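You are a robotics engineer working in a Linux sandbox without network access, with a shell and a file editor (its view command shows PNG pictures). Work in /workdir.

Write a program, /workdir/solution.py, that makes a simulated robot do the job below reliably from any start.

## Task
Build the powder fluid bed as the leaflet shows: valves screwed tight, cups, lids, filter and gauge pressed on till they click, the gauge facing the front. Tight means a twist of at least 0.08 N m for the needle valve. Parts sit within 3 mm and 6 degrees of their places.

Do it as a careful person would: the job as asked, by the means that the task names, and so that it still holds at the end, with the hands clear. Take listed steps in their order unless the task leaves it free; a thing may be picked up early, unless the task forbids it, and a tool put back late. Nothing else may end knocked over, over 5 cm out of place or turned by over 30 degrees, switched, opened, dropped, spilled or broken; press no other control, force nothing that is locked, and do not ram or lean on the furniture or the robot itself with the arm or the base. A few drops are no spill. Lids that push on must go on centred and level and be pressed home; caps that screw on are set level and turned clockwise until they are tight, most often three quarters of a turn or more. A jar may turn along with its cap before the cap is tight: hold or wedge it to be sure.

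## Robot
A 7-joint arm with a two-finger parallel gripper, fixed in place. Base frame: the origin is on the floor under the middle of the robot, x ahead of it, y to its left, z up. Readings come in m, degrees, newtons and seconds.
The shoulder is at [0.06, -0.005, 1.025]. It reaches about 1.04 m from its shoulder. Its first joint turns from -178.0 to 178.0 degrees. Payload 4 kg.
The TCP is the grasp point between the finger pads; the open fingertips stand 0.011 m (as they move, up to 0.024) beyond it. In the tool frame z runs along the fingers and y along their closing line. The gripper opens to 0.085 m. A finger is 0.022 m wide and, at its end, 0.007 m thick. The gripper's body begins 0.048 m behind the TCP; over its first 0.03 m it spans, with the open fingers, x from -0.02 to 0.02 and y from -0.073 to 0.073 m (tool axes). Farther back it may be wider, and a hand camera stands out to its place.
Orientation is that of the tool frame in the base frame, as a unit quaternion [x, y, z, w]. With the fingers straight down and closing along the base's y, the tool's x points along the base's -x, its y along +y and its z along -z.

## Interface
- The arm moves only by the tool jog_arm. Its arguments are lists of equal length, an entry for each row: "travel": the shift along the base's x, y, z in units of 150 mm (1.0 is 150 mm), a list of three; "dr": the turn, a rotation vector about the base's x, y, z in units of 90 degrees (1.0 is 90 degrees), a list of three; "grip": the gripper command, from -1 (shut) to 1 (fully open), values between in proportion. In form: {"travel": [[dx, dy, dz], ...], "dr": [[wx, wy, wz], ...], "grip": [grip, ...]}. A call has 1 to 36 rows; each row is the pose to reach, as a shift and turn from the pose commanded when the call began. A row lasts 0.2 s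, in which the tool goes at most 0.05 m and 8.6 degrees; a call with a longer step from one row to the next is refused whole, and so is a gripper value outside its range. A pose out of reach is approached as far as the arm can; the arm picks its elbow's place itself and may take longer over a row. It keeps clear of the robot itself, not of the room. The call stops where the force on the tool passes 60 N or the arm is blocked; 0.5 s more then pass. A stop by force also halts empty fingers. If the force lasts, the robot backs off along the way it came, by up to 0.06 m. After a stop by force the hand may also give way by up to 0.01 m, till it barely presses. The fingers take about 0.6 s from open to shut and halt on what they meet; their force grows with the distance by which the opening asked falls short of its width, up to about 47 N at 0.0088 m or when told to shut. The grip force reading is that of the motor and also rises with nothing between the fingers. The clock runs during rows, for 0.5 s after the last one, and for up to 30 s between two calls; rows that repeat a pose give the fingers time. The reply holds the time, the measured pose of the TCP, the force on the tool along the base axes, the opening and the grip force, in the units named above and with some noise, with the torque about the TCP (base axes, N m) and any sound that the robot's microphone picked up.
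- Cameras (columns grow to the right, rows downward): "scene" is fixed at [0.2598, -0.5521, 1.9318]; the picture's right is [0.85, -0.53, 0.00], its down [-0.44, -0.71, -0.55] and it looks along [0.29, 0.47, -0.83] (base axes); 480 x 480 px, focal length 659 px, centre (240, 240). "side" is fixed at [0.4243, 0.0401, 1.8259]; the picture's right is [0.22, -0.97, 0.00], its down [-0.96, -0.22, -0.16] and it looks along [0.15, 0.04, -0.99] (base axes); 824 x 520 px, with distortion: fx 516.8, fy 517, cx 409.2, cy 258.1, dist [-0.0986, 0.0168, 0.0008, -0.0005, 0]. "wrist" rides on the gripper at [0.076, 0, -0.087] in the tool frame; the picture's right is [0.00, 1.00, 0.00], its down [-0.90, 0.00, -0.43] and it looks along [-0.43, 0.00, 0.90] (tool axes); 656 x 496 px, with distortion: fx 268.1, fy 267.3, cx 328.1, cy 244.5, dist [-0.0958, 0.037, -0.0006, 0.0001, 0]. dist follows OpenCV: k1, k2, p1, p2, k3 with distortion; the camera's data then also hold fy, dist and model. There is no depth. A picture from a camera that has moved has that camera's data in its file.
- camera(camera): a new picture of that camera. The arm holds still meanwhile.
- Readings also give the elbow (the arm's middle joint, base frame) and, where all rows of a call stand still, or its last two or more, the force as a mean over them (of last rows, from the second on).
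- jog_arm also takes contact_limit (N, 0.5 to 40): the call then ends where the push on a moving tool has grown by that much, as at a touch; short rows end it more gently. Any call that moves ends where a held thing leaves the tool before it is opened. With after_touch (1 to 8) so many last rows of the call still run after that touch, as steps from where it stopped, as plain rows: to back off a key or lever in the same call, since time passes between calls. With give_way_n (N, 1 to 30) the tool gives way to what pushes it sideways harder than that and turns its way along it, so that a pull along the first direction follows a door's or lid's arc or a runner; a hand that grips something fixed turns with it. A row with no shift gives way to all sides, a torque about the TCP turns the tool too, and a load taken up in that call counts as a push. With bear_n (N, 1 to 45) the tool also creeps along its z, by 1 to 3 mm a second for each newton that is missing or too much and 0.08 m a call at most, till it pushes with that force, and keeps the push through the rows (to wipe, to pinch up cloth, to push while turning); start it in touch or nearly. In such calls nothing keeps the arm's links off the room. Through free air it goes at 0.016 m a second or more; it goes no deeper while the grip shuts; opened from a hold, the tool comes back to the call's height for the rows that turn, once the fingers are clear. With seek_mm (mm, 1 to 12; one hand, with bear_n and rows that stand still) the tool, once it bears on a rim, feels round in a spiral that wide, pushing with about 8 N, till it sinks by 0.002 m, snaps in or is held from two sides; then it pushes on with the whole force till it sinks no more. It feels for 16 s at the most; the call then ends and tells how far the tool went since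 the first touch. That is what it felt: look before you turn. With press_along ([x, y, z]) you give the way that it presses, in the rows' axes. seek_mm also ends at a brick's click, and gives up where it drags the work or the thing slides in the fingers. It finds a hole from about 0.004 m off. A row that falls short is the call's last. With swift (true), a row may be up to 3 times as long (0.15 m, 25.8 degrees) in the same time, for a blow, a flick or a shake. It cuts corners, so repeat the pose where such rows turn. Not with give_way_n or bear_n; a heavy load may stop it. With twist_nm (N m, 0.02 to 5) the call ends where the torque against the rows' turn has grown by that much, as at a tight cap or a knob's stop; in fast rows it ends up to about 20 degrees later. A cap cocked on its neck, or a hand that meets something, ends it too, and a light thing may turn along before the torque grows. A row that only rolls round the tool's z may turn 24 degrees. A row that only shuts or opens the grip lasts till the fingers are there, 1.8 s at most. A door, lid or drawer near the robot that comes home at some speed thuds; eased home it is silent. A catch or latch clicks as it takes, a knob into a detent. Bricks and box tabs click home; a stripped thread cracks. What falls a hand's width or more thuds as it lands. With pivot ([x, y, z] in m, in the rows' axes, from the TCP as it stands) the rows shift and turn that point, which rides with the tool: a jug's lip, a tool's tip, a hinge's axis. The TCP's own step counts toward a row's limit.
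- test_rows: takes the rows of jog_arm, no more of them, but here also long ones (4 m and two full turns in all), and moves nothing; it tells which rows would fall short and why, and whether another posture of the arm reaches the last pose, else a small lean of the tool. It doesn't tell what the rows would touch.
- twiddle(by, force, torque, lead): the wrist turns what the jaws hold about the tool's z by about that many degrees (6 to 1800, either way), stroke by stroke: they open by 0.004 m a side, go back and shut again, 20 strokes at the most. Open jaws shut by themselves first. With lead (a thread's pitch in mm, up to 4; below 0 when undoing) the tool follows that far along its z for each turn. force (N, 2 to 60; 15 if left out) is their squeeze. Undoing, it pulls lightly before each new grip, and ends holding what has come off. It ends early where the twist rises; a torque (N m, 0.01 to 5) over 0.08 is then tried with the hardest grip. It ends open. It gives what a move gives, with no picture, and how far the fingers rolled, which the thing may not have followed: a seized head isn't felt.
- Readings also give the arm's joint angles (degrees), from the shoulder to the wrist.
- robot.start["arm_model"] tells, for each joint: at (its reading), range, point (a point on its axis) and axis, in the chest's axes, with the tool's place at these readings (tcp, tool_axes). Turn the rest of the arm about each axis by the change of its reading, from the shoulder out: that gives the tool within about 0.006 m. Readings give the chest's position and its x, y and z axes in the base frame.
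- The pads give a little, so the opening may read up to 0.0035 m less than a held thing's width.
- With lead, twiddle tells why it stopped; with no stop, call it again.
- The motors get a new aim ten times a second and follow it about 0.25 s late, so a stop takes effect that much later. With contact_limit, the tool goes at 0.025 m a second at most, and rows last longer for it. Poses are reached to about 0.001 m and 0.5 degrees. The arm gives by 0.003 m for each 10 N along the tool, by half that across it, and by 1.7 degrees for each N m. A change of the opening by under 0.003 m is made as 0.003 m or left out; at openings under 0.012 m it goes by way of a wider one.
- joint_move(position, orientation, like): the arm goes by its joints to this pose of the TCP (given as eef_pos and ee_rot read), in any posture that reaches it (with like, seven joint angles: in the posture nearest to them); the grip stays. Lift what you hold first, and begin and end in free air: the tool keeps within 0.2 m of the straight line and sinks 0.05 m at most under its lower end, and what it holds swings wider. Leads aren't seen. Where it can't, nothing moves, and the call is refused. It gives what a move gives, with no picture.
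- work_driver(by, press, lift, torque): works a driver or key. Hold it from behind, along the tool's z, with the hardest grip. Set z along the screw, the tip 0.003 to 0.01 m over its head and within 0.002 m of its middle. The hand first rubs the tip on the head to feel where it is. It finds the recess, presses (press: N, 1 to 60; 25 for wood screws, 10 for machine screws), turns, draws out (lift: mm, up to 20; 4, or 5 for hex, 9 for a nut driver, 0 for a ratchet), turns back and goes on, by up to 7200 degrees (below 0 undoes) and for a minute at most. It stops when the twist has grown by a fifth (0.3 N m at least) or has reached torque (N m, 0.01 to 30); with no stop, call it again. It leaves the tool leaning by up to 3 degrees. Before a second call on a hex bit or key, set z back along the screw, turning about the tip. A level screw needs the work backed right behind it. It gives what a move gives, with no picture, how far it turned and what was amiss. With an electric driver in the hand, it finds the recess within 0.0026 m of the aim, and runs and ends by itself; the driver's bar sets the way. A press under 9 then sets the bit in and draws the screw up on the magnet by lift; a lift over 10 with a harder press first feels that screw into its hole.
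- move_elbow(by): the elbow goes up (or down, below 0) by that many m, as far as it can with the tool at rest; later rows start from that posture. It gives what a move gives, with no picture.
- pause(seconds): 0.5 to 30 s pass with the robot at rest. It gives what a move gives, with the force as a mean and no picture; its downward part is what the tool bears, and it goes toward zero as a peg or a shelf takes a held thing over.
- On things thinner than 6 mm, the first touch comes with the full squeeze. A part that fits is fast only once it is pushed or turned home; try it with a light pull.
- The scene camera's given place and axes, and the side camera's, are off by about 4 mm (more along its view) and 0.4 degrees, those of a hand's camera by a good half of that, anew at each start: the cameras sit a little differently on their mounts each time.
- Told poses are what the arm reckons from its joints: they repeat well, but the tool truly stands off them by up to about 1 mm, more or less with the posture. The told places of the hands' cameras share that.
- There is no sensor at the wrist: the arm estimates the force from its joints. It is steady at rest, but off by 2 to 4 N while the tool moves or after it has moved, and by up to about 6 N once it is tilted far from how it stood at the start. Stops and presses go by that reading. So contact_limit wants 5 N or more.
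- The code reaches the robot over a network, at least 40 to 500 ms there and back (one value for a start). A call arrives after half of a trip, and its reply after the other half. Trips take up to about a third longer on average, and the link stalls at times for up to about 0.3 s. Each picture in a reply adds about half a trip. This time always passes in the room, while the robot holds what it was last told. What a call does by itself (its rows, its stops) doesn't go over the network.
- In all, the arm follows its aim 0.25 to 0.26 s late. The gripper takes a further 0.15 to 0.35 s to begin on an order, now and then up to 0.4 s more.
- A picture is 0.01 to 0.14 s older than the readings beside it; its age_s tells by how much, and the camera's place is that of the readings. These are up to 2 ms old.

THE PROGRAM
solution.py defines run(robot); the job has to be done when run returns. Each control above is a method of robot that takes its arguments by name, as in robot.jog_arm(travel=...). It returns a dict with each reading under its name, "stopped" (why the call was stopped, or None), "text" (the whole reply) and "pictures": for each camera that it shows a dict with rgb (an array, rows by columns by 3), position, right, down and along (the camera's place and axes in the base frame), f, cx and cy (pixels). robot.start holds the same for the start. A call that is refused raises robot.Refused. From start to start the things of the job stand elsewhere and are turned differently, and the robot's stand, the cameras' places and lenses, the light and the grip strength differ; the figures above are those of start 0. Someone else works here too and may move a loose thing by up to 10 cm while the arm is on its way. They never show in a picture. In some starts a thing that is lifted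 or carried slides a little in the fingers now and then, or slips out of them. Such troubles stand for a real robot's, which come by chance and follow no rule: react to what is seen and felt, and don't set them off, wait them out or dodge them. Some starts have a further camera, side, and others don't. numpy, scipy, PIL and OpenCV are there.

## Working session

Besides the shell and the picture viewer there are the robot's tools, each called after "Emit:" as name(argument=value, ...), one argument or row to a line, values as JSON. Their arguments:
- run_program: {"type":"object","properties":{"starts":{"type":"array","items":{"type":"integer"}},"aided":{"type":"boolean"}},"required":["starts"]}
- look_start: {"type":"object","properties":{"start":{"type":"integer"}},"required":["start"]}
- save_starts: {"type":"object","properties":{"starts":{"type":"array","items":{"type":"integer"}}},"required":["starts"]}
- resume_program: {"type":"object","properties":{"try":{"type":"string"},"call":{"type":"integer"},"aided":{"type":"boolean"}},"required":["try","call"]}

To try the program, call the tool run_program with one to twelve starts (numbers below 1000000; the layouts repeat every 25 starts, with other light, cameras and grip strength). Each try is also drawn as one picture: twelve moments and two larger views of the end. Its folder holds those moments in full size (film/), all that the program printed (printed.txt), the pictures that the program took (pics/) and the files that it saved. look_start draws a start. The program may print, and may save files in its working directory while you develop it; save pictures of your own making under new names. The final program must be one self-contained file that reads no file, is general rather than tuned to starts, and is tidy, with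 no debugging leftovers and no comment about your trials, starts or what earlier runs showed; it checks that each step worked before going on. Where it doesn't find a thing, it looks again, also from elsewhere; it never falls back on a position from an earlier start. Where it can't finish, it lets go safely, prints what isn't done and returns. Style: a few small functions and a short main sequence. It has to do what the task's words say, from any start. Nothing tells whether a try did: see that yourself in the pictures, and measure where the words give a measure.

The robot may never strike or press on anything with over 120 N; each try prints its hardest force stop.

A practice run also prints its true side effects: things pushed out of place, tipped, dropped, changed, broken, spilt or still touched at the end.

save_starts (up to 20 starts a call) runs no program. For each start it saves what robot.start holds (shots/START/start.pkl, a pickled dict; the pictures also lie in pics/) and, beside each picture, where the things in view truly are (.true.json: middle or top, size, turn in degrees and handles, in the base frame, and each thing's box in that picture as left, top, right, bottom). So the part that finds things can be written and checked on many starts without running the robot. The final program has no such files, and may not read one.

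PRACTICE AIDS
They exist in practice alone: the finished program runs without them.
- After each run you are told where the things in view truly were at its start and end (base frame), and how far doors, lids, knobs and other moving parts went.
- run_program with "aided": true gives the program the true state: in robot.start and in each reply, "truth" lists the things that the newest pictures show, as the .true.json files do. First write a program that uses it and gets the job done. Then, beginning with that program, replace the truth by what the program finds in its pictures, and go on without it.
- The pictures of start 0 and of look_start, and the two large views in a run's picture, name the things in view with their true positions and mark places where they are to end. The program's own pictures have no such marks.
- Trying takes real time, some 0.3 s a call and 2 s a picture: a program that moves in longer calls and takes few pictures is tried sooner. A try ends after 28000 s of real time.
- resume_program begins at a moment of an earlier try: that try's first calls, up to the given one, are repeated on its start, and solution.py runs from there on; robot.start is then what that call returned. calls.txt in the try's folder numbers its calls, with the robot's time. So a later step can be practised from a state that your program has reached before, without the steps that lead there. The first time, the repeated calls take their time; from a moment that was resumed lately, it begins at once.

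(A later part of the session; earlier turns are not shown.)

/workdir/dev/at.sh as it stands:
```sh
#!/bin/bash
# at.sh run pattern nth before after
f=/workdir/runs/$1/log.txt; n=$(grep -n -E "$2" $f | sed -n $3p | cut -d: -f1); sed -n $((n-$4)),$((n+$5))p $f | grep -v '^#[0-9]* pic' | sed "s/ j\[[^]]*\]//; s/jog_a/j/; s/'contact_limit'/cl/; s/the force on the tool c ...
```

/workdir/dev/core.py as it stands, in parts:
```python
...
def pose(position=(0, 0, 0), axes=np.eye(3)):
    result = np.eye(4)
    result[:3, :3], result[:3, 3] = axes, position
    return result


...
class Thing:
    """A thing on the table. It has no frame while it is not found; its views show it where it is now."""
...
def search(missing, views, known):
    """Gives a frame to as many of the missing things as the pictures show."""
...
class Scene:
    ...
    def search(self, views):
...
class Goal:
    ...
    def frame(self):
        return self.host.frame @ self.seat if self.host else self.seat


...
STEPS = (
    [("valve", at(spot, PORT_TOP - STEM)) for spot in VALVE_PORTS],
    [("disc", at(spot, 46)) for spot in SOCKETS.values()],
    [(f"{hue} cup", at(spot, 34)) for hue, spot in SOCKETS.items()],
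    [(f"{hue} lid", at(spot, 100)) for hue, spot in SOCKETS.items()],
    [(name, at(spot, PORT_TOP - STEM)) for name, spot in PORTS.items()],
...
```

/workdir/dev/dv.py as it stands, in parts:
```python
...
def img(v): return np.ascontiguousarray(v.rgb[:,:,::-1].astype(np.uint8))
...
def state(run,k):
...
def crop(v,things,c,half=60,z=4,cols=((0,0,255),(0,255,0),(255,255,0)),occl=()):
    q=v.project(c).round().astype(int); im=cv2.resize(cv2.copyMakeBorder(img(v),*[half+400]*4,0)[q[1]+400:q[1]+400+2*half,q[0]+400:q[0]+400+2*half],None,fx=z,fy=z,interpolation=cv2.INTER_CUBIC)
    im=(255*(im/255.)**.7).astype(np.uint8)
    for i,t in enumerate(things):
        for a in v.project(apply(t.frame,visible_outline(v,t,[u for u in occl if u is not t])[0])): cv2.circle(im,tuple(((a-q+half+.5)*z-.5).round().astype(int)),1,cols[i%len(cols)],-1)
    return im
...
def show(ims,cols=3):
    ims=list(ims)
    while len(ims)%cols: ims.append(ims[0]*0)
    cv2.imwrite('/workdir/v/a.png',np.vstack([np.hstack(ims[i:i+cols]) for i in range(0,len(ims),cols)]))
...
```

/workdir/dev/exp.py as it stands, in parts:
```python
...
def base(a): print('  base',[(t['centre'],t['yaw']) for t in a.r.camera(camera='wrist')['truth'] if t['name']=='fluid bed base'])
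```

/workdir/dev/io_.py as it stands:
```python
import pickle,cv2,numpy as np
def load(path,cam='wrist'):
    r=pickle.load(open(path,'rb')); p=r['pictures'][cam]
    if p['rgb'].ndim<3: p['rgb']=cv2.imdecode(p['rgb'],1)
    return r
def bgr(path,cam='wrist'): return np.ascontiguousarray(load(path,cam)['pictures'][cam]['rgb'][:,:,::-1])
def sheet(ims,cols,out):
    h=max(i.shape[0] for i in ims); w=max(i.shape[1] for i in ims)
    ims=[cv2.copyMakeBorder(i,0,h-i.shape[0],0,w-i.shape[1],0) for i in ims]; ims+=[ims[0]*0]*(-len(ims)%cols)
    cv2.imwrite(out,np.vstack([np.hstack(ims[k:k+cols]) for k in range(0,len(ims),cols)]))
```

Emit:
run_program(
  starts=[53,55,58,59,60,61],
  aided=true,
)

```text
start 53: the program ran to its end; ended at 1171 s after 639 calls; force stops 1, the hardest at 60 N; side effects: none; picture: runs/015_start53/film.png
truly, at the start (base frame, m): fluid bed base middle [0.678, 0.074, 0.765], turned 149.0 degrees; porous disc middle [0.571, 0.412, 0.763], turned 11.0 degrees; porous disc middle [0.583, 0.348, 0.763], turned 11.0 degrees; porous disc middle [0.596, 0.283, 0.763], turned 11.0 degrees; powder cup middle [0.742, 0.333, 0.777], turned 92.0 degrees; cup lid middle [0.649, -0.279, 0.765], turned -95.0 degrees; needle valve middle [0.584, -0.213, 0.772], turned -95.0 degrees; powder cup middle [0.729, 0.414, 0.777], turned -53.0 degrees; cup lid middle [0.642, -0.345, 0.765], turned -95.0 degrees; needle valve middle [0.579, -0.272, 0.772], turned -95.0 degrees; powder cup middle [0.658, 0.362, 0.788], turned -79.0 degrees; cup lid middle [0.655, -0.213, 0.765], turned -95.0 degrees; needle valve middle [0.573, -0.332, 0.772], turned -95.0 degrees; air gauge middle [0.722, -0.331, 0.787], turned -95.0 degrees; air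 filter middle [0.73, -0.241, 0.788], turned -95.0 degrees; cup and disc board middle [0.65, 0.361, 0.749], turned -79.0 degrees
truly, at the end (base frame, m): fluid bed base middle [0.678, 0.072, 0.765], turned 149.0 degrees; porous disc middle [0.636, 0.062, 0.791], turned -32.0 degrees; porous disc middle [0.564, 0.106, 0.791], turned -65.0 degrees; porous disc middle [0.708, 0.018, 0.791], turned -22.0 degrees; powder cup middle [0.709, 0.018, 0.81], turned 130.0 degrees; cup lid middle [0.709, 0.018, 0.853], turned -74.0 degrees; needle valve middle [0.6, 0.166, 0.783], turned -54.0 degrees; powder cup middle [0.636, 0.062, 0.81], turned 91.0 degrees; cup lid middle [0.636, 0.062, 0.853], turned -62.0 degrees; needle valve middle [0.673, 0.122, 0.783], turned -42.0 degrees; powder cup middle [0.564, 0.106, 0.81], turned -92.0 degrees; cup lid middle [0.564, 0.106, 0.853], turned -64.0 degrees; needle valve middle [0.745, 0.078, 0.783], turned -41.0 degrees; air gauge middle [0.769, -0.024, 0.799], turned 148.0 degrees; air filter middle [0.805, 0.035, 0.8], turned -90.0 degrees; valve and lid board middle [0.646, -0.279, 0.753], turned -95.0 degrees
Trying again: the arm was stopped on its way.
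The fluid bed is built.
cpu 157 calls 639 t 1170.6

start 55: the program ran to its end; ended at 1212 s after 536 calls; force stops 0; side effects: none; picture: runs/015_start55/film.png
truly, at the start (base frame, m): fluid bed base middle [0.568, -0.08, 0.765], turned -35.0 degrees; porous disc middle [0.471, 0.288, 0.763], turned 13.0 degrees; porous disc middle [0.485, 0.224, 0.763], turned 13.0 degrees; porous disc middle [0.5, 0.159, 0.763], turned 13.0 degrees; powder cup middle [0.631, 0.195, 0.788], turned -77.0 degrees; cup lid middle [0.565, -0.368, 0.765], turned -101.0 degrees; needle valve middle [0.508, -0.295, 0.772], turned -101.0 degrees; powder cup middle [0.605, 0.312, 0.788], turned -77.0 degrees; cup lid middle [0.552, -0.432, 0.765], turned -101.0 degrees; needle valve middle [0.497, -0.354, 0.772], turned -101.0 degrees; powder cup middle [0.538, 0.263, 0.777], turned 115.0 degrees; cup lid middle [0.578, -0.303, 0.765], turned -101.0 degrees; needle valve middle [0.485, -0.413, 0.772], turned -101.0 degrees; air gauge middle [0.633, -0.427, 0.787], turned -101.0 degrees; air filter middle [0.651, -0.339, 0.788], turned -101.0 degrees
truly, at the end (base frame, m): fluid bed base middle [0.568, -0.081, 0.765], turned -35.0 degrees; porous disc middle [0.61, -0.074, 0.791], turned -18.0 degrees; porous disc middle [0.541, -0.025, 0.791], turned -31.0 degrees; porous disc middle [0.68, -0.123, 0.791], turned -9.0 degrees; powder cup middle [0.541, -0.025, 0.81], turned -107.0 degrees; cup lid middle [0.541, -0.025, 0.853], turned -61.0 degrees; needle valve middle [0.569, -0.131, 0.783], turned -91.0 degrees; powder cup middle [0.61, -0.074, 0.81], turned -111.0 degrees; cup lid middle [0.61, -0.074, 0.853], turned -72.0 degrees; needle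 valve middle [0.639, -0.18, 0.783], turned -72.0 degrees; powder cup middle [0.679, -0.123, 0.81], turned -134.0 degrees; cup lid middle [0.679, -0.123, 0.853], turned -77.0 degrees; needle valve middle [0.5, -0.082, 0.783], turned -61.0 degrees; air gauge middle [0.484, 0.021, 0.799], turned -34.0 degrees; air filter middle [0.443, -0.036, 0.8], turned -80.0 degrees; cup and disc board middle [0.552, 0.239, 0.749], turned -77.0 degrees
The fluid bed is built.
cpu 152 calls 536 t 1212.0

start 58: the program ran to its end; ended at 1226 s after 589 calls; force stops 0; side effects: none; picture: runs/015_start58/film.png
truly, at the start (base frame, m): fluid bed base middle [0.673, 0.083, 0.765], turned -93.0 degrees; porous disc middle [0.539, 0.455, 0.763], turned 10.0 degrees; porous disc middle [0.55, 0.39, 0.763], turned 10.0 degrees; porous disc middle [0.561, 0.325, 0.763], turned 10.0 degrees; powder cup middle [0.716, 0.334, 0.777], turned 92.0 degrees; cup lid middle [0.618, -0.23, 0.765], turned -95.0 degrees; needle valve middle [0.554, -0.164, 0.772], turned -95.0 degrees; powder cup middle [0.674, 0.472, 0.788], turned -80.0 degrees; cup lid middle [0.612, -0.296, 0.765], turned -95.0 degrees; needle valve middle [0.548, -0.223, 0.772], turned -95.0 degrees; powder cup middle [0.625, 0.403, 0.788], turned -80.0 degrees; cup lid middle [0.624, -0.164, 0.765], turned -95.0 degrees; needle valve middle [0.518, -0.262, 0.765], turned 27.0 degrees; air gauge middle [0.691, -0.282, 0.787], turned -95.0 degrees; air filter middle [0.7, -0.193, 0.788], turned -95.0 degrees; valve and lid board middle [0.616, -0.23, 0.753], turned -95.0 degrees
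truly, at the end (base frame, m): fluid bed base middle [0.672, 0.083, 0.765], turned -93.0 degrees; porous disc middle [0.697, -0.034, 0.791], turned -59.0 degrees; porous disc middle [0.705, 0.136, 0.791], turned -20.0 degrees; porous disc middle [0.7, 0.052, 0.791], turned -26.0 degrees; powder cup middle [0.705, 0.137, 0.81], turned -175.0 degrees; cup lid middle [0.705, 0.137, 0.853], turned -67.0 degrees; needle valve middle [0.631, 0.055, 0.783], turned -63.0 degrees; powder cup middle [0.701, 0.052, 0.81], turned -128.0 degrees; cup lid middle [0.701, 0.052, 0.853], turned -84.0 degrees; needle valve middle [0.635, 0.14, 0.783], turned -57.0 degrees; powder cup middle [0.697, -0.033, 0.81], turned -115.0 degrees; cup lid middle [0.697, -0.033, 0.853], turned -67.0 degrees; needle valve middle [0.627, -0.03, 0.783], turned 165.0 degrees; air gauge middle [0.713, 0.209, 0.799], turned -93.0 degrees; air filter middle [0.643, 0.212, 0.8], turned -47.0 degrees; valve and lid board middle [0.616, -0.23, 0.753], turned -95.0 degrees
The fluid bed is built.
cpu 164 calls 589 t 1225.6

start 59: the program ran to its end; ended at 1218 s after 654 calls; force stops 0; side effects: none; picture: runs/015_start59/film.png
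truly, at the start (base frame, m): fluid bed base middle [0.717, 0.058, 0.765], turned -5.0 degrees; porous disc middle [0.623, 0.445, 0.763], turned 12.0 degrees; porous disc middle [0.636, 0.38, 0.763], turned 12.0 degrees; porous disc middle [0.65, 0.316, 0.763], turned 12.0 degrees; powder cup middle [0.782, 0.349, 0.788], turned -78.0 degrees; cup lid middle [0.7, -0.177, 0.765], turned -83.0 degrees; needle valve middle [0.623, -0.126, 0.772], turned -83.0 degrees; powder cup middle [0.757, 0.467, 0.788], turned -78.0 degrees; cup lid middle [0.708, -0.243, 0.765], turned -83.0 degrees; needle valve middle [0.63, -0.186, 0.772], turned -83.0 degrees; powder cup middle [0.711, 0.396, 0.788], turned -78.0 degrees; cup lid middle [0.692, -0.112, 0.765], turned -83.0 degrees; needle valve middle [0.638, -0.245, 0.772], turned -83.0 degrees; air gauge middle [0.783, -0.212, 0.787], turned -83.0 degrees; air filter middle [0.743, -0.111, 0.766], turned -178.0 degrees; valve and lid board middle [0.698, -0.177, 0.753], turned -83.0 degrees
truly, at the end (base frame, m): fluid bed base middle [0.715, 0.057, 0.765], turned -6.0 degrees; porous disc middle [0.748, 0.084, 0.791], turned -2.0 degrees; porous disc middle [0.832, 0.075, 0.791], turned -5.0 degrees; porous disc middle [0.663, 0.092, 0.791], turned -6.0 degrees; powder cup middle [0.663, 0.092, 0.81], turned -91.0 degrees; cup lid middle [0.663, 0.092, 0.853], turned -58.0 degrees; needle valve middle [0.741, 0.014, 0.783], turned -72.0 degrees; powder cup middle [0.748, 0.084, 0.81], turned -102.0 degrees; cup lid middle [0.748, 0.084, 0.853], turned -62.0 degrees; needle valve middle [0.826, 0.006, 0.783], turned -60.0 degrees; powder cup middle [0.833, 0.075, 0.81], turned -83.0 degrees; cup lid middle [0.833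, 0.075, 0.853], turned -65.0 degrees; needle valve middle [0.656, 0.023, 0.783], turned -62.0 degrees; air gauge middle [0.591, 0.104, 0.799], turned -5.0 degrees; air filter middle [0.584, 0.035, 0.8], turned -165.0 degrees; valve and lid board middle [0.698, -0.177, 0.753], turned -83.0 degrees
Trying again: the arm was stopped on its way.
Trying again: the arm was stopped on its way.
Trying again: the fingers did not get the orange lid.
The fluid bed is built.
cpu 154 calls 654 t 1218.3

start 60: the program ran to its end; ended at 1392 s after 751 calls; force stops 0; side effects: none; picture: runs/015_start60/film.png
truly, at the start (base frame, m): fluid bed base middle [0.674, 0.042, 0.765], turned -167.0 degrees; porous disc middle [0.59, 0.358, 0.763], turned -2.0 degrees; porous disc middle [0.588, 0.292, 0.763], turned -2.0 degrees; porous disc middle [0.586, 0.226, 0.763], turned -2.0 degrees; powder cup middle [0.723, 0.229, 0.788], turned -92.0 degrees; cup lid middle [0.694, -0.319, 0.765], turned -83.0 degrees; needle valve middle [0.617, -0.269, 0.772], turned -83.0 degrees; powder cup middle [0.726, 0.349, 0.788], turned -92.0 degrees; cup lid middle [0.702, -0.385, 0.765], turned -83.0 degrees; needle valve middle [0.625, -0.328, 0.772], turned -83.0 degrees; powder cup middle [0.664, 0.29, 0.788], turned -92.0 degrees; cup lid middle [0.686, -0.254, 0.765], turned -83.0 degrees; needle valve middle [0.601, -0.38, 0.765], turned -36.0 degrees; air gauge middle [0.777, -0.354, 0.787], turned -83.0 degrees; air filter middle [0.766, -0.265, 0.788], turned -83.0 degrees; cup and disc board middle [0.656, 0.291, 0.749], turned -92.0 degrees
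truly, at the end (base frame, m): fluid bed base middle [0.674, 0.041, 0.765], turned -167.0 degrees; porous disc middle [0.651, 0.005, 0.791], turned -57.0 degrees; porous disc middle [0.734, 0.024, 0.791], turned -39.0 degrees; porous disc middle [0.569, -0.014, 0.791], turned -42.0 degrees; powder cup middle [0.734, 0.024, 0.81], turned -115.0 degrees; cup lid middle [0.734, 0.024, 0.853], turned -65.0 degrees; needle valve middle [0.636, 0.073, 0.783], turned -37.0 degrees; powder cup middle [0.652, 0.005, 0.81], turned -129.0 degrees; cup lid middle [0.652, 0.005, 0.853], turned -53.0 degrees; needle valve middle [0.718, 0.092, 0.783], turned -42.0 degrees; powder cup middle [0.569, -0.015, 0.81], turned -119.0 degrees; cup lid middle [0.569, -0.015, 0.853], turned -71.0 degrees; needle valve middle [0.553, 0.054, 0.783], turned -46.0 degrees; air gauge middle [0.807, 0.036, 0.8], turned -167.0 degrees; air filter middle [0.791, 0.104, 0.8], turned -41.0 degrees; cup and disc board middle [0.656, 0.291, 0.749], turned -92.0 degrees
Trying again: the gauge does not go in.
Not done: gauge
cpu 195 calls 751 t 1392.0

start 61: the program ran to its end; ended at 1763 s after 893 calls; force stops 0; side effects: none; picture: runs/015_start61/film.png
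truly, at the start (base frame, m): fluid bed base middle [0.674, 0.134, 0.765], turned -12.0 degrees; porous disc middle [0.593, 0.48, 0.763], turned -10.0 degrees; porous disc middle [0.581, 0.415, 0.763], turned -10.0 degrees; porous disc middle [0.57, 0.35, 0.763], turned -10.0 degrees; powder cup middle [0.726, 0.347, 0.777], turned 56.0 degrees; cup lid middle [0.655, -0.16, 0.765], turned -65.0 degrees; needle valve middle [0.567, -0.136, 0.772], turned -65.0 degrees; powder cup middle [0.738, 0.448, 0.777], turned 131.0 degrees; cup lid middle [0.683, -0.22, 0.765], turned -65.0 degrees; needle valve middle [0.592, -0.19, 0.772], turned -65.0 degrees; powder cup middle [0.656, 0.402, 0.788], turned -100.0 degrees; cup lid middle [0.627, -0.1, 0.765], turned -65.0 degrees; needle valve middle [0.617, -0.244, 0.772], turned -65.0 degrees; air gauge middle [0.745, -0.168, 0.787], turned -65.0 degrees; air filter middle [0.677, -0.098, 0.766], turned -176.0 degrees; cup and disc board middle [0.649, 0.404, 0.749], turned -100.0 degrees
truly, at the end (base frame, m): fluid bed base middle [0.674, 0.133, 0.765], turned -12.0 degrees; porous disc middle [0.793, 0.138, 0.791], turned -40.0 degrees; porous disc middle [0.709, 0.156, 0.791], turned 6.0 degrees; porous disc middle [0.627, 0.174, 0.791], turned -13.0 degrees; powder cup middle [0.627, 0.173, 0.812], turned 134.0 degrees; cup lid middle [0.655, -0.16, 0.765], turned -65.0 degrees; needle valve middle [0.778, 0.069, 0.783], turned -46.0 degrees; powder cup middle [0.709, 0.156, 0.81], turned 153.0 degrees; cup lid middle [0.683, -0.22, 0.765], turned -65.0 degrees; needle valve middle [0.612, 0.105, 0.783], turned -36.0 degrees; powder cup middle [0.793, 0.138, 0.81], turned -104.0 degrees; cup lid middle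 [0.627, -0.1, 0.765], turned -65.0 degrees; needle valve middle [0.695, 0.087, 0.783], turned -50.0 degrees; air gauge middle [0.745, -0.168, 0.787], turned -65.0 degrees; air filter middle [0.677, -0.098, 0.766], turned -176.0 degrees; valve and lid board middle [0.654, -0.161, 0.753], turned -65.0 degrees
Trying again: the arm was stopped on its way.
Trying again: not found: purple cup.
Trying again: not found: purple cup.
Trying again: not found: purple cup.
Trying again: not found: purple cup.
Trying again: not found: purple cup.
Trying again: not found: purple cup.
Not done: purple cup, purple lid, orange lid, green lid, filter, gauge
cpu 170 calls 893 t 1763.2
```

```bash
cd /workdir; cat > dev/dig.py <<'E'
import sys,re,glob
for run in sys.argv[1:]:
  for d in sorted(glob.glob(f'/workdir/runs/{run}*')):
    print('==',d.split('/')[-1]); n=0; first=True; last=None; tot=0
    for l in open(d+'/log.txt'):
        l=l.rstrip(); m=re.match(r'#(\d+)',l)
        if m: n=int(m[1])
        e=re.search(r'err\[(.*?)\] tilt (\d+)/(\d+)',l); big=False
        if e and not re.search('base|board|leaflet',l): big=max(abs(float(x)) for x in e[1].split(','))>3 or min(abs(int(e[2])-int(e[3])),abs(180-int(e[2])-int(e[3])))>5
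        f=re.search(r' F\[(.*?)\]',l); hard=f and sum(float(x)**2 for x in f[1].split(','))**.5>50
        if l.startswith('SEARCH'):
            if first: first=False; continue
        if (big and 'track' not in l or hard or re.search(r'RECOVER|LOWER.*False|SITS False|moved inf|^SEARCH|NONE|seek_mm|out of reach|blocked|thud|crack|left the tool|DRAG|PRESS_HOME False|SCREW_TIGHT False|passed 60|bear_n.: 45',l)
            or re.match(r'PLAN.*cost (\d\d|[7-9]|inf)',l) or re.search(r'moved ([6-9]|\d\d+)\.',l)):
            l=re.sub(r' j\[.*?\]| Tz\S+| t\d+ |; the commanded pose.*',' ',l).strip().replace(', ',',').replace('jog_a','j')
            if l!=last: print('' if m else n,l[:190])
            last=l
E
python3 dev/dig.py 015
```

```text
== 015_start53
 #300 j15 p[651.0,169.8,867.1] F[-1.6,3.4,-1.6]  w22.1   ['heard: thud','stopped in row 9: the held thing left the tool
300 RECOVER Mishap('the arm was stopped on its way')
311 SEARCH 1s mount [ 1.2 -1.4 -2.1]
396 PLAN 1.6s cost 11.0 purple cup [737.7,333.2,777.4] pitch 97 w49 open 65 holdcost 3.3 -> None [565.0,1.0,765.0] tilt 90
416 track purple cup [565.1,-34.5,766.0] moved inf agr [0.33,0.78,1.0]
416 look False 0.2s purple cup NONE
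423 SEARCH 1s mount [ 1.2 -1.4 -2.1]
436 track leaflet [944.7,-3.2,873.0] moved 6.5 agr [0.85,0.72,0.43] err[-29.2,2.0,-0.0] tilt 65/0
446 track purple cup [708.5,18.7,810.3] moved 6.9 agr [0.59,0.91,0.91] err[2.0,-5.7,-1.7] tilt 0/0
454 PLAN 1.4s cost 12.1 orange cup [726.3,411.4,776.9] pitch 105 w49 open 65 holdcost 3.7 -> None [635.0,-120.0,765.0] tilt 90
474 track orange cup [610.4,-94.7,765.7] moved inf agr [0.21,0.7,1.0]
474 look False 0.3s orange cup NONE
480 SEARCH 1s mount [ 1.2 -1.4 -2.1]
590 PLAN 0.6s cost 10.8 gauge [721.2,-330.2,787.4] pitch 23 w39 open 55 holdcost 2.9 -> rack board [730.0,-241.0,755.0] tilt 0
== 015_start55
== 015_start58
28 valve NONE
48 SEARCH 4s mount [-2.  -1.2 -6.2]
222 PLAN 1.3s cost inf
231 DRAG None
237 SEARCH 3s mount [-2.  -1.2 -6.2]
237 PLAN 0.1s cost 7.7 valve [503.6,-250.4,763.5] pitch 60 w25 open 31 holdcost 1.6 -> base [627.0,-32.0,766.0] tilt 0
249 track leaflet [840.8,91.4,873.0] moved 6.9 agr [0.78,0.62,0.44]
423 PLAN 0.6s cost 10.3 purple cup [711.2,333.1,777.1] pitch 90 w49 open 65 holdcost 2.9 -> None [535.0,94.0,765.0] tilt 90
== 015_start59
 #328 j14 p[708.5,175.9,866.9] F[-0.8,0.1,3.4]  w0.0   ['stopped in row 10: the held thing left the tool
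328 RECOVER Mishap('the arm was stopped on its way')
339 SEARCH 1s mount [ 0.9  2.3 -4.4]
358 PLAN 0.1s cost 7.3 disc [701.0,215.9,745.5] pitch 15 w33 open 49 holdcost 2.1 -> base [832.0,73.0,786.0] tilt 0
 #388 j15 p[734.5,319.0,904.2] F[0.9,1.0,0.5]  w0.0   ['stopped in row 5: the held thing left the tool
388 RECOVER Mishap('the arm was stopped on its way')
399 SEARCH 1s mount [ 0.9  2.3 -4.4]
515 RECOVER Mishap('the fingers did not get the orange lid')
522 track orange lid [707.4,-244.1,766.5] moved inf agr [0.05,0.0,1.0]
522 look False 0.5s orange lid NONE
528 SEARCH 1s mount [ 0.9  2.3 -4.4]
597 PLAN 1.6s cost 14.3 filter [739.8,-112.3,766.3] pitch 90 w67 open 83 holdcost 5.2 -> None [629.0,205.0,754.0] tilt 90
616 track filter [595.3,204.6,754.1] moved inf agr [0.21,0.47,1.0]
616 look False 0.2s filter NONE
623 SEARCH 1s mount [ 0.9  2.3 -4.4]
644 track filter [583.1,34.0,799.5] moved 7.0 agr [0.66,0.97,0.93] err[-0.1,5.8,-1.5] tilt 0/0
== 015_start60
201 PLAN 1.7s cost 15.6 valve [601.4,-379.1,765.4] pitch 98 w14 open 30 holdcost 5.1 -> None [612.0,-155.0,753.0] tilt 90
474 track rack board [692.4,-319.0,753.7] moved inf agr [0.76,0.25,0.49]
490 SEARCH 1s mount [-2.6 -0.4 -3.4]
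531 PLAN 0.7s cost 11.7 gauge [777.3,-353.5,787.1] pitch 30 w39 open 55 holdcost 3.0 -> rack board [625.0,-327.0,755.0] tilt 0
546 hold gauge shift(tool) [0.9,0.0,0.9] rot [-0.0,1.8,0.0] [0.84,0.99,0.98] err[-1.5,2.7,-1.3] tilt 2/10
 #550 j10 p[629.4,-323.0,826.6] F[1.7,0.0,8.3]  w39.1  {'bear_n': 12,'seek_mm': 4} ['the tool went since the first touch: [-0.0006,-0.0003,0.0]']
550 LOWER gauge False gap [0.0,-0.2,11.7] lean 34 roll 112
553 hold gauge shift(tool) [0.6,-0.2,-0.4] rot [0.1,1.0,-0.3] [0.84,0.99,0.94] err[-1.6,1.9,-1.0] tilt 1/10
555 hold gauge shift(tool) [0.4,-0.1,1.0] rot [0.0,1.4,-0.1] [0.86,0.93,0.92] err[-1.5,1.8,-1.2] tilt 2/10
 #559 j10 p[630.4,-323.4,826.9] F[0.5,-2.7,7.9]  w39.1  {'bear_n': 12,'seek_mm': 4} ['the tool went since the first touch: [-0.001,-0.0006,-0.0002]']
559 LOWER gauge False gap [-0.1,-0.5,11.8] lean 31 roll 112
562 hold gauge shift(tool) [0.5,-0.0,-0.2] rot [-0.0,0.2,0.0] [0.81,0.93,0.94] err[-2.0,1.6,-0.8] tilt 0/9
564 hold gauge shift(tool) [-0.4,-0.1,0.4] rot [-0.1,0.4,0.1] [0.87,0.96,0.98] err[-1.4,0.8,-1.5] tilt 0/9
 #568 j10 p[629.2,-324.1,827.1] F[0.1,-0.9,7.9]  w39.1  {'bear_n': 12,'seek_mm': 4} ['the tool went since the first touch: [-0.0013,-0.0005,-0.0001]']
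568 LOWER gauge False gap [-1.2,-1.0,11.5] lean 31 roll 111
569 RECOVER Mishap('the gauge does not go in')
583 SEARCH 5s mount [-2.6 -0.4 -3.4]
583 PLAN 0.5s cost inf
591 DRAG None
597 SEARCH 5s mount [-2.6 -0.4 -3.4]
597 PLAN 0.5s cost inf
605 DRAG None
611 SEARCH 4s mount [-2.6 -0.4 -3.4]
611 PLAN 0.5s cost inf
619 DRAG None
625 SEARCH 4s mount [-2.6 -0.4 -3.4]
625 PLAN 1.9s cost 31.6 gauge [850.1,-361.1,750.0] pitch 72 w39 open 55 holdcost 6.4 -> None [702.0,250.0,762.0] tilt 90
645 PLAN 1.2s cost 13.5 gauge [670.1,250.1,764.8] pitch 52 w39 open 55 holdcost 4.2 -> rack board [619.0,-269.0,754.0] tilt 0
 #664 j10 p[610.5,-248.5,810.9] F[-0.4,-0.9,3.3]  w39.7  {'bear_n': 12,'seek_mm': 4} ['the tool went since the first touch: [-0.0042,0.0006,-0.0119]','stopped in row 10: it sank and bears aga
679 track rack board [693.7,-319.8,752.2] moved inf agr [0.81,0.21,0.49]
695 SEARCH 1s mount [-2.6 -0.4 -3.4]
695 rack board NONE
716 SEARCH 2s mount [-2.6 -0.4 -3.4]
720 track rack board [656.1,290.4,753.7] moved inf agr [0.27,0.93,0.43]
720 PRESS_HOME False
726 SEARCH 1s mount [-2.6 -0.4 -3.4]
730 track rack board [656.1,290.3,753.7] moved inf agr [0.27,0.93,0.44]
730 PRESS_HOME False
736 SEARCH 1s mount [-2.6 -0.4 -3.4]
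740 track rack board [656.2,290.2,753.7] moved inf agr [0.28,0.96,0.44]
740 PRESS_HOME False
746 SEARCH 1s mount [-2.6 -0.4 -3.4]
750 track rack board [656.1,290.1,753.7] moved inf agr [0.28,0.95,0.45]
750 PRESS_HOME False
== 015_start61
28 disc [582.5,415.6,762.7] [0.83,0.85,1.0] err[1.5,0.6,-0.3] tilt 8/0
397 PLAN 1.3s cost 11.2 purple cup [723.1,350.0,777.3] pitch 105 w49 open 65 holdcost 3.8 -> None [565.0,31.0,765.0] tilt 90
417 track purple cup [564.9,-5.6,765.0] moved inf agr [0.46,0.74,1.0]
417 look False 0.3s purple cup NONE
424 SEARCH 1s mount [ 0.6 -1.2  5.1]
445 track purple cup [626.9,174.7,810.1] moved inf agr [0.47,0.95,0.94]
445 look False 0.6s purple cup NONE
451 SEARCH 0s mount [ 0.6 -1.2  5.1]
451 purple cup NONE
471 SEARCH 1s mount [ 0.6 -1.2  5.1]
471 purple cup NONE
491 SEARCH 1s mount [ 0.6 -1.2  5.1]
491 purple cup NONE
491 PLAN 1.1s cost 12.3 orange cup [736.0,446.5,776.7] pitch 90 w49 open 65 holdcost 2.9 -> None [676.0,10.0,765.0] tilt 90
530 SEARCH 1s mount [ 0.6 -1.2  5.1]
530 purple cup NONE
550 SEARCH 1s mount [ 0.6 -1.2  5.1]
550 purple cup NONE
571 track rack board [654.2,-159.9,753.7] moved inf agr [0.38,0.12,0.75]
 #576 j12 p[653.0,-160.0,979.2] F[-0.2,0.7,0.1]  w65.6   ['out of reach,approached as far as the arm can: row 6 (row 6: joint 6,']
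576 RECOVER Mishap('the arm was stopped on its way')
 #577 j5 p[651.0,-160.4,994.6] F[-0.6,0.3,-0.7]  w65.6   ['out of reach,approached as far as the arm can: row 5 (row 5: joint 6,']
585 SEARCH 2s mount [ 0.6 -1.2  5.1]
585 purple cup NONE
605 SEARCH 1s mount [ 0.6 -1.2  5.1]
605 purple cup NONE
625 SEARCH 1s mount [ 0.6 -1.2  5.1]
625 purple cup NONE
654 SEARCH 1s mount [ 0.6 -1.2  5.1]
654 purple cup NONE
674 SEARCH 0s mount [ 0.6 -1.2  5.1]
674 purple cup NONE
674 RECOVER Mishap('not found: purple cup')
697 SEARCH 1s mount [ 0.6 -1.2  5.1]
697 purple cup NONE
717 SEARCH 0s mount [ 0.6 -1.2  5.1]
717 purple cup NONE
717 RECOVER Mishap('not found: purple cup')
740 SEARCH 1s mount [ 0.6 -1.2  5.1]
740 purple cup NONE
760 SEARCH 0s mount [ 0.6 -1.2  5.1]
760 purple cup NONE
760 RECOVER Mishap('not found: purple cup')
783 SEARCH 1s mount [ 0.6 -1.2  5.1]
783 purple cup NONE
803 SEARCH 0s mount [ 0.6 -1.2  5.1]
803 purple cup NONE
803 RECOVER Mishap('not found: purple cup')
826 SEARCH 1s mount [ 0.6 -1.2  5.1]
826 purple cup NONE
846 SEARCH 0s mount [ 0.6 -1.2  5.1]
846 purple cup NONE
846 RECOVER Mishap('not found: purple cup')
869 SEARCH 1s mount [ 0.6 -1.2  5.1]
869 purple cup NONE
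889 SEARCH 0s mount [ 0.6 -1.2  5.1]
889 purple cup NONE
889 RECOVER Mishap('not found: purple cup')
```

```bash
cd /workdir; grep -h "stopped" runs/015_start53/log.txt | grep -v -E "torque grew|force on the tool changed" | cut -c1-260; grep -E "^#(56[0-9]|57[0-7]) " runs/015_start61/log.txt | grep -v pic | cut -c1-150; dev/at.sh 015_start61 "LOWER purple cup" 1 5 6;  dev/at.sh 015_start61 "LOWER purple cup" 2 9 8; cat > /tmp/t.py <<'E'
import sys; sys.path.insert(0,'/workdir/dev')
from dv import *
def pic(run,call):
    import re
    return [int(m[2]) for m in re.finditer(r'#(\d+) pic (\d+)',open(f'/workdir/runs/{run}/log.txt').read()) if int(m[1])<=call][-1]
ims=[]
run='015_start61'; k=pic(run,445); v,sc=state(run,k); t=Thing('purple cup',sc.base.frame@STEPS[2][0][1]); ims.append(crop(v,[t],t.middle,105,2))
k=pic(run,571); v,sc=state(run,k); ims.append(cv2.resize(img(v),(420,420)))
run='015_start53'; k=pic(run,446); v,sc=state(run,k); t=Thing('purple cup',sc.base.frame@STEPS[2][0][1]); ims.append(crop(v,[t],t.middle,105,2))
run='015_start60'
for c in (538,546,555):
    k=pic(run,c); v,sc=state(run,k); t=[t for t in sc.things if t.name=='gauge'][0]; ims.append(crop(v,[t],t.middle,105,2))
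show(ims)
E
python3 /tmp/t.py; sed -n '/^def pic/,/return/p' /tmp/t.py >> dev/dv.py
```

```text
#300 jog_a15 t628 p[651.0,169.8,867.1] F[-1.6,3.4,-1.6] Tz-0.11 w22.1 j[14,50,-5,62,4,68,2]  ['heard: thud', 'stopped in row 9: the held thing left the tool; the commanded pose is ']
RECOVER Mishap('the arm was stopped on its way')
#637 jog_a10 t1166 p[780.0,-24.5,856.4] F[-0.8,1.8,-1.4] Tz-0.16 w0.0 j[-2,60,1,42,-1,68,1] {'bear_n': 32, 'give_way_n': 3} ['heard: snap', 'stops so far: 1, the hardest at 60 N', 'stopped in row 3: the force on the tool passed its limit at 60 N (the ']
#560 jog_a5 t1177 p[615.2,14.6,791.1] F[1.2,1.2,-0.5] Tz-0.15 w48.8 j[40,66,55,134,24,-65,-56]  
#561 jog_a24 t1183 p[695.8,142.6,926.5] F[0.2,0.6,-0.1] Tz-0.15 w48.8 j[60,65,76,72,146,-59,-71]  
#562 jog_a4 t1185 p[707.8,161.2,923.9] F[0.0,0.3,-1.0] Tz-0.22 w48.8 j[55,67,74,59,151,-70,-64]  
#564 jog_a2 t1187 p[705.3,162.0,859.4] F[1.1,0.9,-0.9] Tz-0.21 w48.8 j[58,73,73,64,149,-62,-66]  
#566 jog_a1 t1189 p[705.6,163.1,856.6] F[0.1,1.4,-0.1] Tz-0.32 w48.8 j[58,74,73,62,149,-64,-67]  
#567 jog_a6 t1191 p[705.8,163.1,836.9] F[0.1,0.7,4.2] Tz-0.2 w48.8 j[57,75,72,63,149,-62,-68] {'contact_limit': 6} 
#568 jog_a10 t1194 p[705.7,163.1,836.8] F[-0.2,0.2,7.9] Tz-0.19 w48.8 j[57,75,72,63,149,-62,-68] {'bear_n': 10, 'give_way_n': 3} 
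#569 jog_a2 t1196 p[705.6,163.2,837.0] F[0.8,0.8,-0.5] Tz-0.26 w65.6 j[57,75,72,63,149,-62,-68]  
#570 jog_a6 t1199 p[693.2,180.9,856.8] F[0.9,0.4,0.6] Tz-0.24 w65.6 j[60,74,73,62,150,-65,-69]  
#572 jog_a15 t1204 p[653.7,-159.4,979.8] F[0.2,0.6,0.9] Tz-0.07 w65.6 j[8,55,67,52,130,-96,-86]  
#574 jog_a12 t1208 p[654.0,-159.4,980.0] F[-1.0,1.0,-0.8] Tz-0.15 w65.6 j[9,58,77,51,123,-100,-154]  
#576 jog_a12 t1211 p[653.0,-160.0,979.2] F[-0.2,0.7,0.1] Tz-0.03 w65.6 j[8,72,111,51,92,-118,-175]  ['out of reach, approached as far as the arm can: 
#577 jog_a5 t1212 p[651.0,-160.4,994.6] F[-0.6,0.3,-0.7] Tz-0.29 w65.6 j[8,70,112,51,92,-118,-175]  ['out of reach, approached as far as the arm can: 
  hold purple cup shift(tool) [0.2, 0.5, 0.3] rot [-0.0, -0.0, 0.0] [0.79, 0.95, 0.9] err[0.7, 0.6, -0.5] tilt 90/89
  look True 0.4s
#413 j1 t911 p[563.7,-5.8,783.8] F[0.0,-0.1,-0.7] Tz-0.06 w48.4  
#414 j2 t912 p[564.1,-6.0,778.2] F[-1.5,-0.1,3.5] Tz-0.08 w48.4 {cl: 6} 
LOWER purple cup True gap [-0.1, -0.7, -0.5] lean 15 roll 98
#415 j2 t914 p[564.1,-6.0,778.3] F[-0.5,0.2,0.1] Tz-0.13 w64.3  
#416 j5 t916 p[564.6,3.4,810.1] F[-0.2,-0.1,-0.3] Tz-0.04 w64.3  
   track purple cup [564.9, -5.6, 765.0] moved inf agr [0.46, 0.74, 1.0] 
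  look False 0.3s purple cup NONE 
#418 j24 t923 p[564.6,-5.1,968.4] F[-0.6,1.4,-0.2] Tz-0.27 w64.3  

  hold purple cup shift(tool) [-0.4, 0.6, -0.0] rot [-0.1, 1.6, 0.1] [0.9, 0.91, 0.97] err[0.6, 0.2, 0.3] tilt 2/1
  look True 0.6s base [674.3, 133.9, 793.2] err[0.3, 0.9, 0.2] tilt 0/0
#438 j2 t963 p[624.3,182.5,858.4] F[-0.9,1.5,0.4] Tz-0.18 w48.4  
  hold purple cup shift(tool) [-0.1, 0.1, 0.1] rot [0.0, 0.1, -0.0] [0.89, 0.89, 0.98] err[0.5, 0.2, 0.3] tilt 0/2
  look True 0.7s base [674.4, 133.9, 793.2] err[0.5, 0.9, 0.2] tilt 0/0
#440 j1 t965 p[624.2,182.1,854.4] F[-0.5,1.9,-0.3] Tz-0.22 w48.4  
#441 j6 t968 p[623.9,182.3,836.3] F[0.2,1.2,0.7] Tz-0.23 w48.4 {cl: 6} ['stopped in row 6: touch
#442 j10 t970 p[623.9,182.3,835.3] F[-2.1,0.6,9.6] Tz-0.26 w48.4 {'bear_n': 10, 'give_way_n': 3} 
LOWER purple cup True gap [-0.0, 0.3, 1.0] lean 47 roll -69
#443 j2 t973 p[623.8,182.3,836.2] F[1.2,0.9,-0.3] Tz-0.22 w64.3  
#444 j6 t975 p[616.0,206.9,854.3] F[-0.2,0.6,0.2] Tz-0.25 w64.3  
   track purple cup [626.9, 174.7, 810.1] moved inf agr [0.47, 0.95, 0.94] 
  look False 0.6s purple cup NONE 
#446 j10 t979 p[627.0,174.3,980.1] F[0.1,0.9,0.6] Tz-0.26 w64.3  
#448 j13 t983 p[627.3,174.4,979.5] F[0.0,0.8,0.5] Tz-0.08 w64.3  
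```

View /workdir/v/a.png

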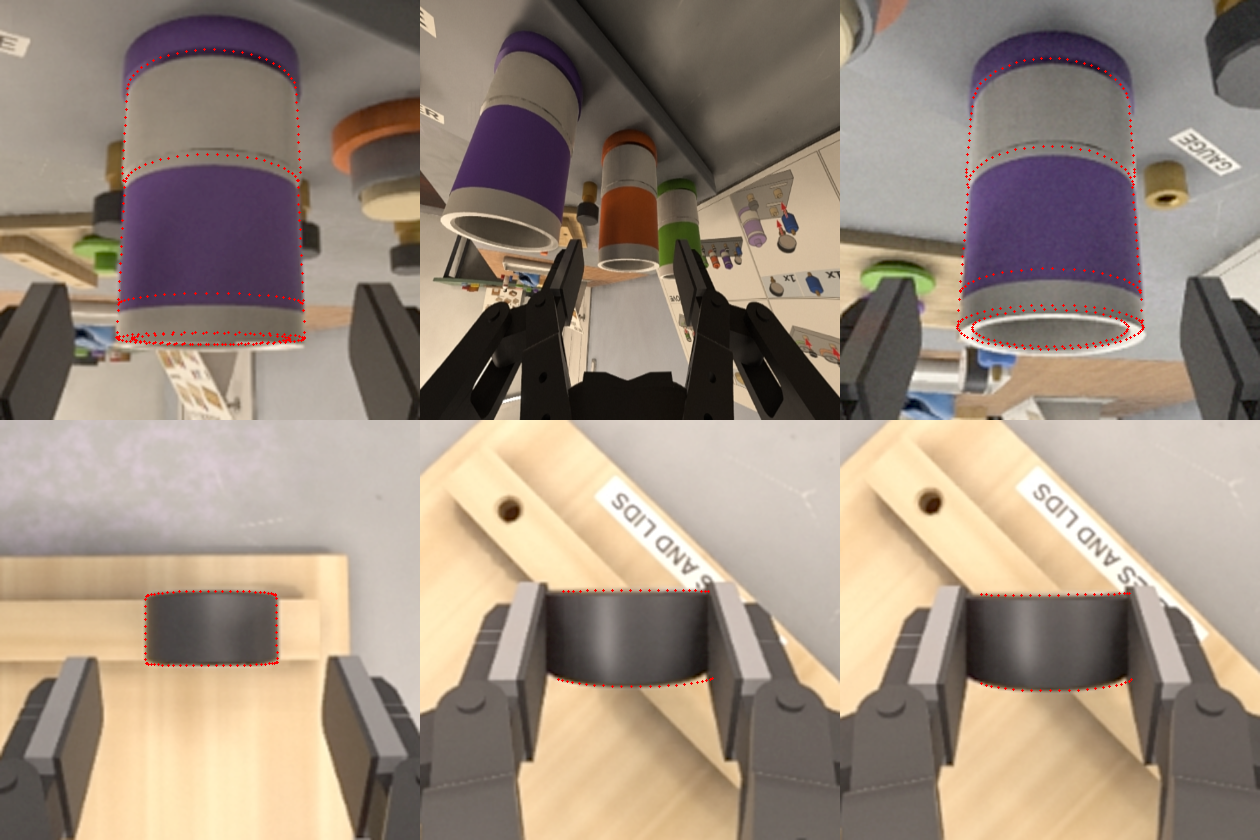

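```bash
cd /workdir; dev/at.sh 015_start60 "PLAN.*gauge" 1 0 24; grep -h -E "hold gauge|PLAN.*gauge" runs/015_start5{3,5,8,9}/log.txt runs/014_start2{5,7,9}/log.txt | cut -c1-150; dev/at.sh 015_start53 "hardest at" 1 7 2
```

```text
PLAN 0.7s cost 11.7 gauge [777.3, -353.5, 787.1] pitch 30 w39 open 55 holdcost 3.0 -> rack board [625.0, -327.0, 755.0] tilt 0
#532 j2 t967 p[765.1,99.9,906.7] F[-0.3,0.3,-0.4] Tz-0.04 w44.4  
#533 j2 t968 p[765.2,100.2,906.9] F[0.4,0.4,1.3] Tz0.04 w55.1  
#534 j18 t972 p[751.4,-357.0,905.2] F[-0.3,1.0,0.9] Tz-0.06 w55.1  
  look True 0.5s gauge [777.6, -353.8, 786.7] err[0.6, 0.2, -0.3] tilt 0/0
#536 j2 t974 p[751.9,-356.4,845.4] F[1.0,0.1,1.3] Tz0.06 w55.1  
  look True 0.4s gauge [777.7, -353.8, 786.9] err[0.7, 0.2, -0.1] tilt 0/0
#538 j1 t975 p[751.6,-357.3,845.0] F[1.2,0.0,1.2] Tz0.11 w55.1  
#539 j9 t978 p[769.5,-355.5,815.0] F[0.1,0.5,0.3] Tz0.0 w55.1 {cl: 6} 
#540 j2 t979 p[769.4,-355.4,815.0] F[-0.1,0.6,0.3] Tz0.04 w40.0  
#541 j5 t980 p[769.2,-355.3,835.4] F[-0.2,-0.3,-1.1] Tz-0.02 w40.0  
TAKE True
#542 j24 t986 p[647.2,-325.1,941.6] F[-1.1,0.1,-2.1] Tz0.02 w39.7  
#543 j4 t987 p[630.8,-319.5,943.0] F[0.3,0.2,0.0] Tz-0.02 w39.7  
  hold gauge shift(tool) [-4.8, 0.2, -1.7] rot [-0.1, -5.6, 0.2] [0.84, 0.99, 0.97] err[0.3, 2.5, -1.8] tilt 5/6
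  look True 0.5s rack board [692.8, -319.9, 752.4] err[0.8, -0.9, -0.6] tilt 0/0
#545 j3 t989 p[629.5,-323.2,834.2] F[-0.3,-0.4,-0.9] Tz-0.19 w39.1  
  hold gauge shift(tool) [0.9, 0.0, 0.9] rot [-0.0, 1.8, 0.0] [0.84, 0.99, 0.98] err[-1.5, 2.7, -1.3] tilt 2/10
  look True 0.2s rack board [692.5, -319.8, 752.5] err[0.5, -0.8, -0.5] tilt 0/0
#547 j1 t990 p[630.1,-322.5,831.6] F[-0.2,0.0,0.6] Tz0.0 w39.1  
#548 j5 t992 p[629.7,-322.7,826.7] F[0.4,-0.2,0.4] Tz0.01 w39.1 {cl: 6} ['stopped in row 4: touch

PLAN 0.6s cost 10.8 gauge [721.2, -330.2, 787.4] pitch 23 w39 open 55 holdcost 2.9 -> rack board [730.0, -241.0, 755.0] tilt 0
  hold gauge shift(tool) [-1.5, 0.7, 1.0] rot [0.1, -0.1, 0.2] [1.0, 0.83, 0.95] err[-0.3, 1.1, -1.3] tilt 0/2
  hold gauge shift(tool) [-0.1, 0.4, 0.4] rot [0.1, 0.1, 0.0] [0.99, 0.81, 0.95] err[-0.9, 1.1, -1.5] tilt 0/2
PLAN 0.0s cost 2.3 gauge [728.5, -240.7, 787.1] pitch 15 w20 open 36 holdcost 2.1 -> base [768.0, -24.0, 767.0] tilt 0
  hold gauge shift(tool) [-1.5, -0.1, 2.5] rot [-0.1, 0.2, -0.1] [0.86, 0.93, 0.94] err[-0.7, 0.6, 1.8] tilt 0/2
  hold gauge shift(tool) [-1.2, -0.0, 1.2] rot [-0.0, 0.2, -0.1] [0.93, 0.94, 0.92] err[-1.1, 0.5, 0.0] tilt 0/2
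PLAN 0.0s cost 3.1 gauge [633.4, -425.3, 786.6] pitch 23 w20 open 36 holdcost 2.1 -> base [484.0, 23.0, 766.0] tilt 0
  hold gauge shift(tool) [0.9, -1.3, 0.5] rot [-0.8, -0.2, -0.0] [0.86, 0.94, 0.91] err[0.1, 1.7, -0.2] tilt 1/0
  hold gauge shift(tool) [-0.4, 0.2, -0.5] rot [0.0, 0.1, 0.1] [0.91, 0.94, 0.93] err[0.6, 1.9, -0.2] tilt 0/1
PLAN 0.1s cost 4.4 gauge [690.2, -283.4, 786.8] pitch 0 w20 open 36 holdcost 2.0 -> base [712.0, 208.0, 767.0] tilt 0
  hold gauge shift(tool) [-0.9, -1.0, 1.0] rot [-0.1, 1.4, 0.2] [0.9, 0.99, 0.93] err[-1.0, -2.6, -2.5] tilt 2/1
  hold gauge shift(tool) [0.9, -0.5, -1.4] rot [0.1, 0.1, -0.1] [0.83, 0.99, 0.91] err[-1.0, -1.3, 0.8] tilt 0/1
PLAN 2.2s cost 4.8 gauge [781.7, -213.0, 786.8] pitch 38 w20 open 36 holdcost 2.4 -> base [590.0, 102.0, 766.0] tilt 0
  hold gauge shift(tool) [-1.2, 0.7, -1.1] rot [0.1, 0.3, 0.3] [0.9, 1.0, 0.94] err[-0.8, -1.4, -1.1] tilt 0/0
  hold gauge shift(tool) [0.3, -0.1, -0.1] rot [-0.1, -0.0, -0.0] [0.88, 1.0, 0.91] err[-1.4, -1.1, -0.4] tilt 0/1
PLAN 2.1s cost 7.2 gauge [759.1, -216.4, 787.1] pitch 60 w39 open 55 holdcost 2.4 -> base [797.0, 157.0, 766.0] tilt 0
  hold gauge shift(tool) [-0.2, 0.3, 1.0] rot [-0.0, -0.6, 0.1] [0.7, 0.62, 0.97] err[0.2, -1.0, -1.1] tilt 1/2
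  hold gauge shift(tool) [0.1, -0.3, 0.7] rot [-0.1, 0.2, -0.0] [0.71, 0.61, 0.95] err[0.4, -1.3, -0.7] tilt 0/2
  hold gauge shift(tool) [-0.3, -0.0, -0.1] rot [-0.1, -0.2, 0.1] [0.75, 0.6, 0.95] err[0.8, -1.0, -0.9] tilt 0/2
PLAN 0.1s cost 4.4 gauge [712.5, -402.7, 785.0] pitch 37 w39 open 55 holdcost 2.7 -> base [505.0, 8.0, 766.0] tilt 0
  hold gauge shift(tool) [-1.9, 0.4, 0.1] rot [0.1, -0.1, 0.1] [0.99, 0.98, 0.98] err[1.7, -1.0, -2.0] tilt 0/1
  hold gauge shift(tool) [-0.0, 0.0, 0.1] rot [0.0, 0.0, -0.0] [0.94, 1.0, 0.93] err[1.4, -0.9, -1.8] tilt 0/1
PLAN 1.6s cost 22.1 gauge [796.7, -260.3, 750.2] pitch 112 w39 open 55 holdcost 4.9 -> None [520.0, -33.0, 750.0] tilt 90
  hold gauge shift(tool) [-1.5, -0.6, 0.5] rot [-0.0, -0.1, -0.4] [0.92, 0.95, 0.95] err[0.9, 1.0, 1.0] tilt 90/89
  hold gauge shift(tool) [-0.0, -0.0, 0.4] rot [-0.1, 0.1, 0.0] [0.88, 0.97, 0.95] err[0.9, 0.5, -0.3] tilt 90/89
PLAN 0.7s cost 9.7 gauge [521.1, -65.0, 751.6] pitch 60 w39 open 55 holdcost 2.4 -> rack board [592.0, -183.0, 755.0] tilt 0
  hold gauge shift(tool) [-2.0, -0.2, 1.8] rot [-0.2, -1.3, -0.1] [0.9, 0.94, 0.98] err[0.2, -1.2, -3.5] tilt 1/1
  hold gauge shift(tool) [-0.9, 0.1, 1.0] rot [0.2, -0.7, -0.2] [0.95, 0.94, 0.95] err[0.6, -0.7, -4.5] tilt 1/2
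PLAN 0.0s cost 0.1 gauge [592.6, -182.6, 786.6] pitch 0 w20 open 36 holdcost 0.0 -> base [543.0, 149.0, 766.0] tilt 0
  hold gauge shift(tool) [-0.5, -0.7, 0.7] rot [-0.6, 0.5, -0.2] [0.84, 0.93, 0.9] err[0.6, 0.2, -0.6] tilt 1/1
  hold gauge shift(tool) [-0.2, 0.1, 3.1] rot [-0.1, 0.4, 0.0] [0.77, 0.98, 0.92] err[0.2, 0.2, 0.1] tilt 1/0
#631 j2 t1157 p[753.4,-17.2,908.5] F[-2.6,2.9,-2.0] Tz-0.3 w0.0  
#632 j8 t1159 p[775.2,-24.1,881.2] F[-1.0,2.0,-0.8] Tz-0.2 w0.0  
  look True 0.4s base [676.9, 72.6, 803.5] err[-1.0, 0.6, 0.4] tilt 0/0
#634 j1 t1161 p[776.5,-24.0,864.6] F[0.9,2.1,0.1] Tz-0.19 w0.0  
#635 j4 t1162 p[776.9,-24.3,857.5] F[0.9,3.1,4.5] Tz-0.13 w0.0 {cl: 6} 
#636 j10 t1165 p[778.6,-24.6,856.9] F[-2.1,3.2,20.4] Tz-0.17 w0.0 {'bear_n': 20, 'give_way_n': 3} 
#637 j10 t1166 p[780.0,-24.5,856.4] F[-0.8,1.8,-1.4] Tz-0.16 w0.0 {'bear_n': 32, 'give_way_n': 3} ['heard: snap', 'stops so far: 1, the hardest at 60 N', 'stopped in row 
#638 j6 t1168 p[779.3,-24.5,891.4] F[-1.4,1.4,-0.9] Tz-0.13 w2.1  ['stops so far: 1, the hardest at 60 N']
PRESS_HOME True
```

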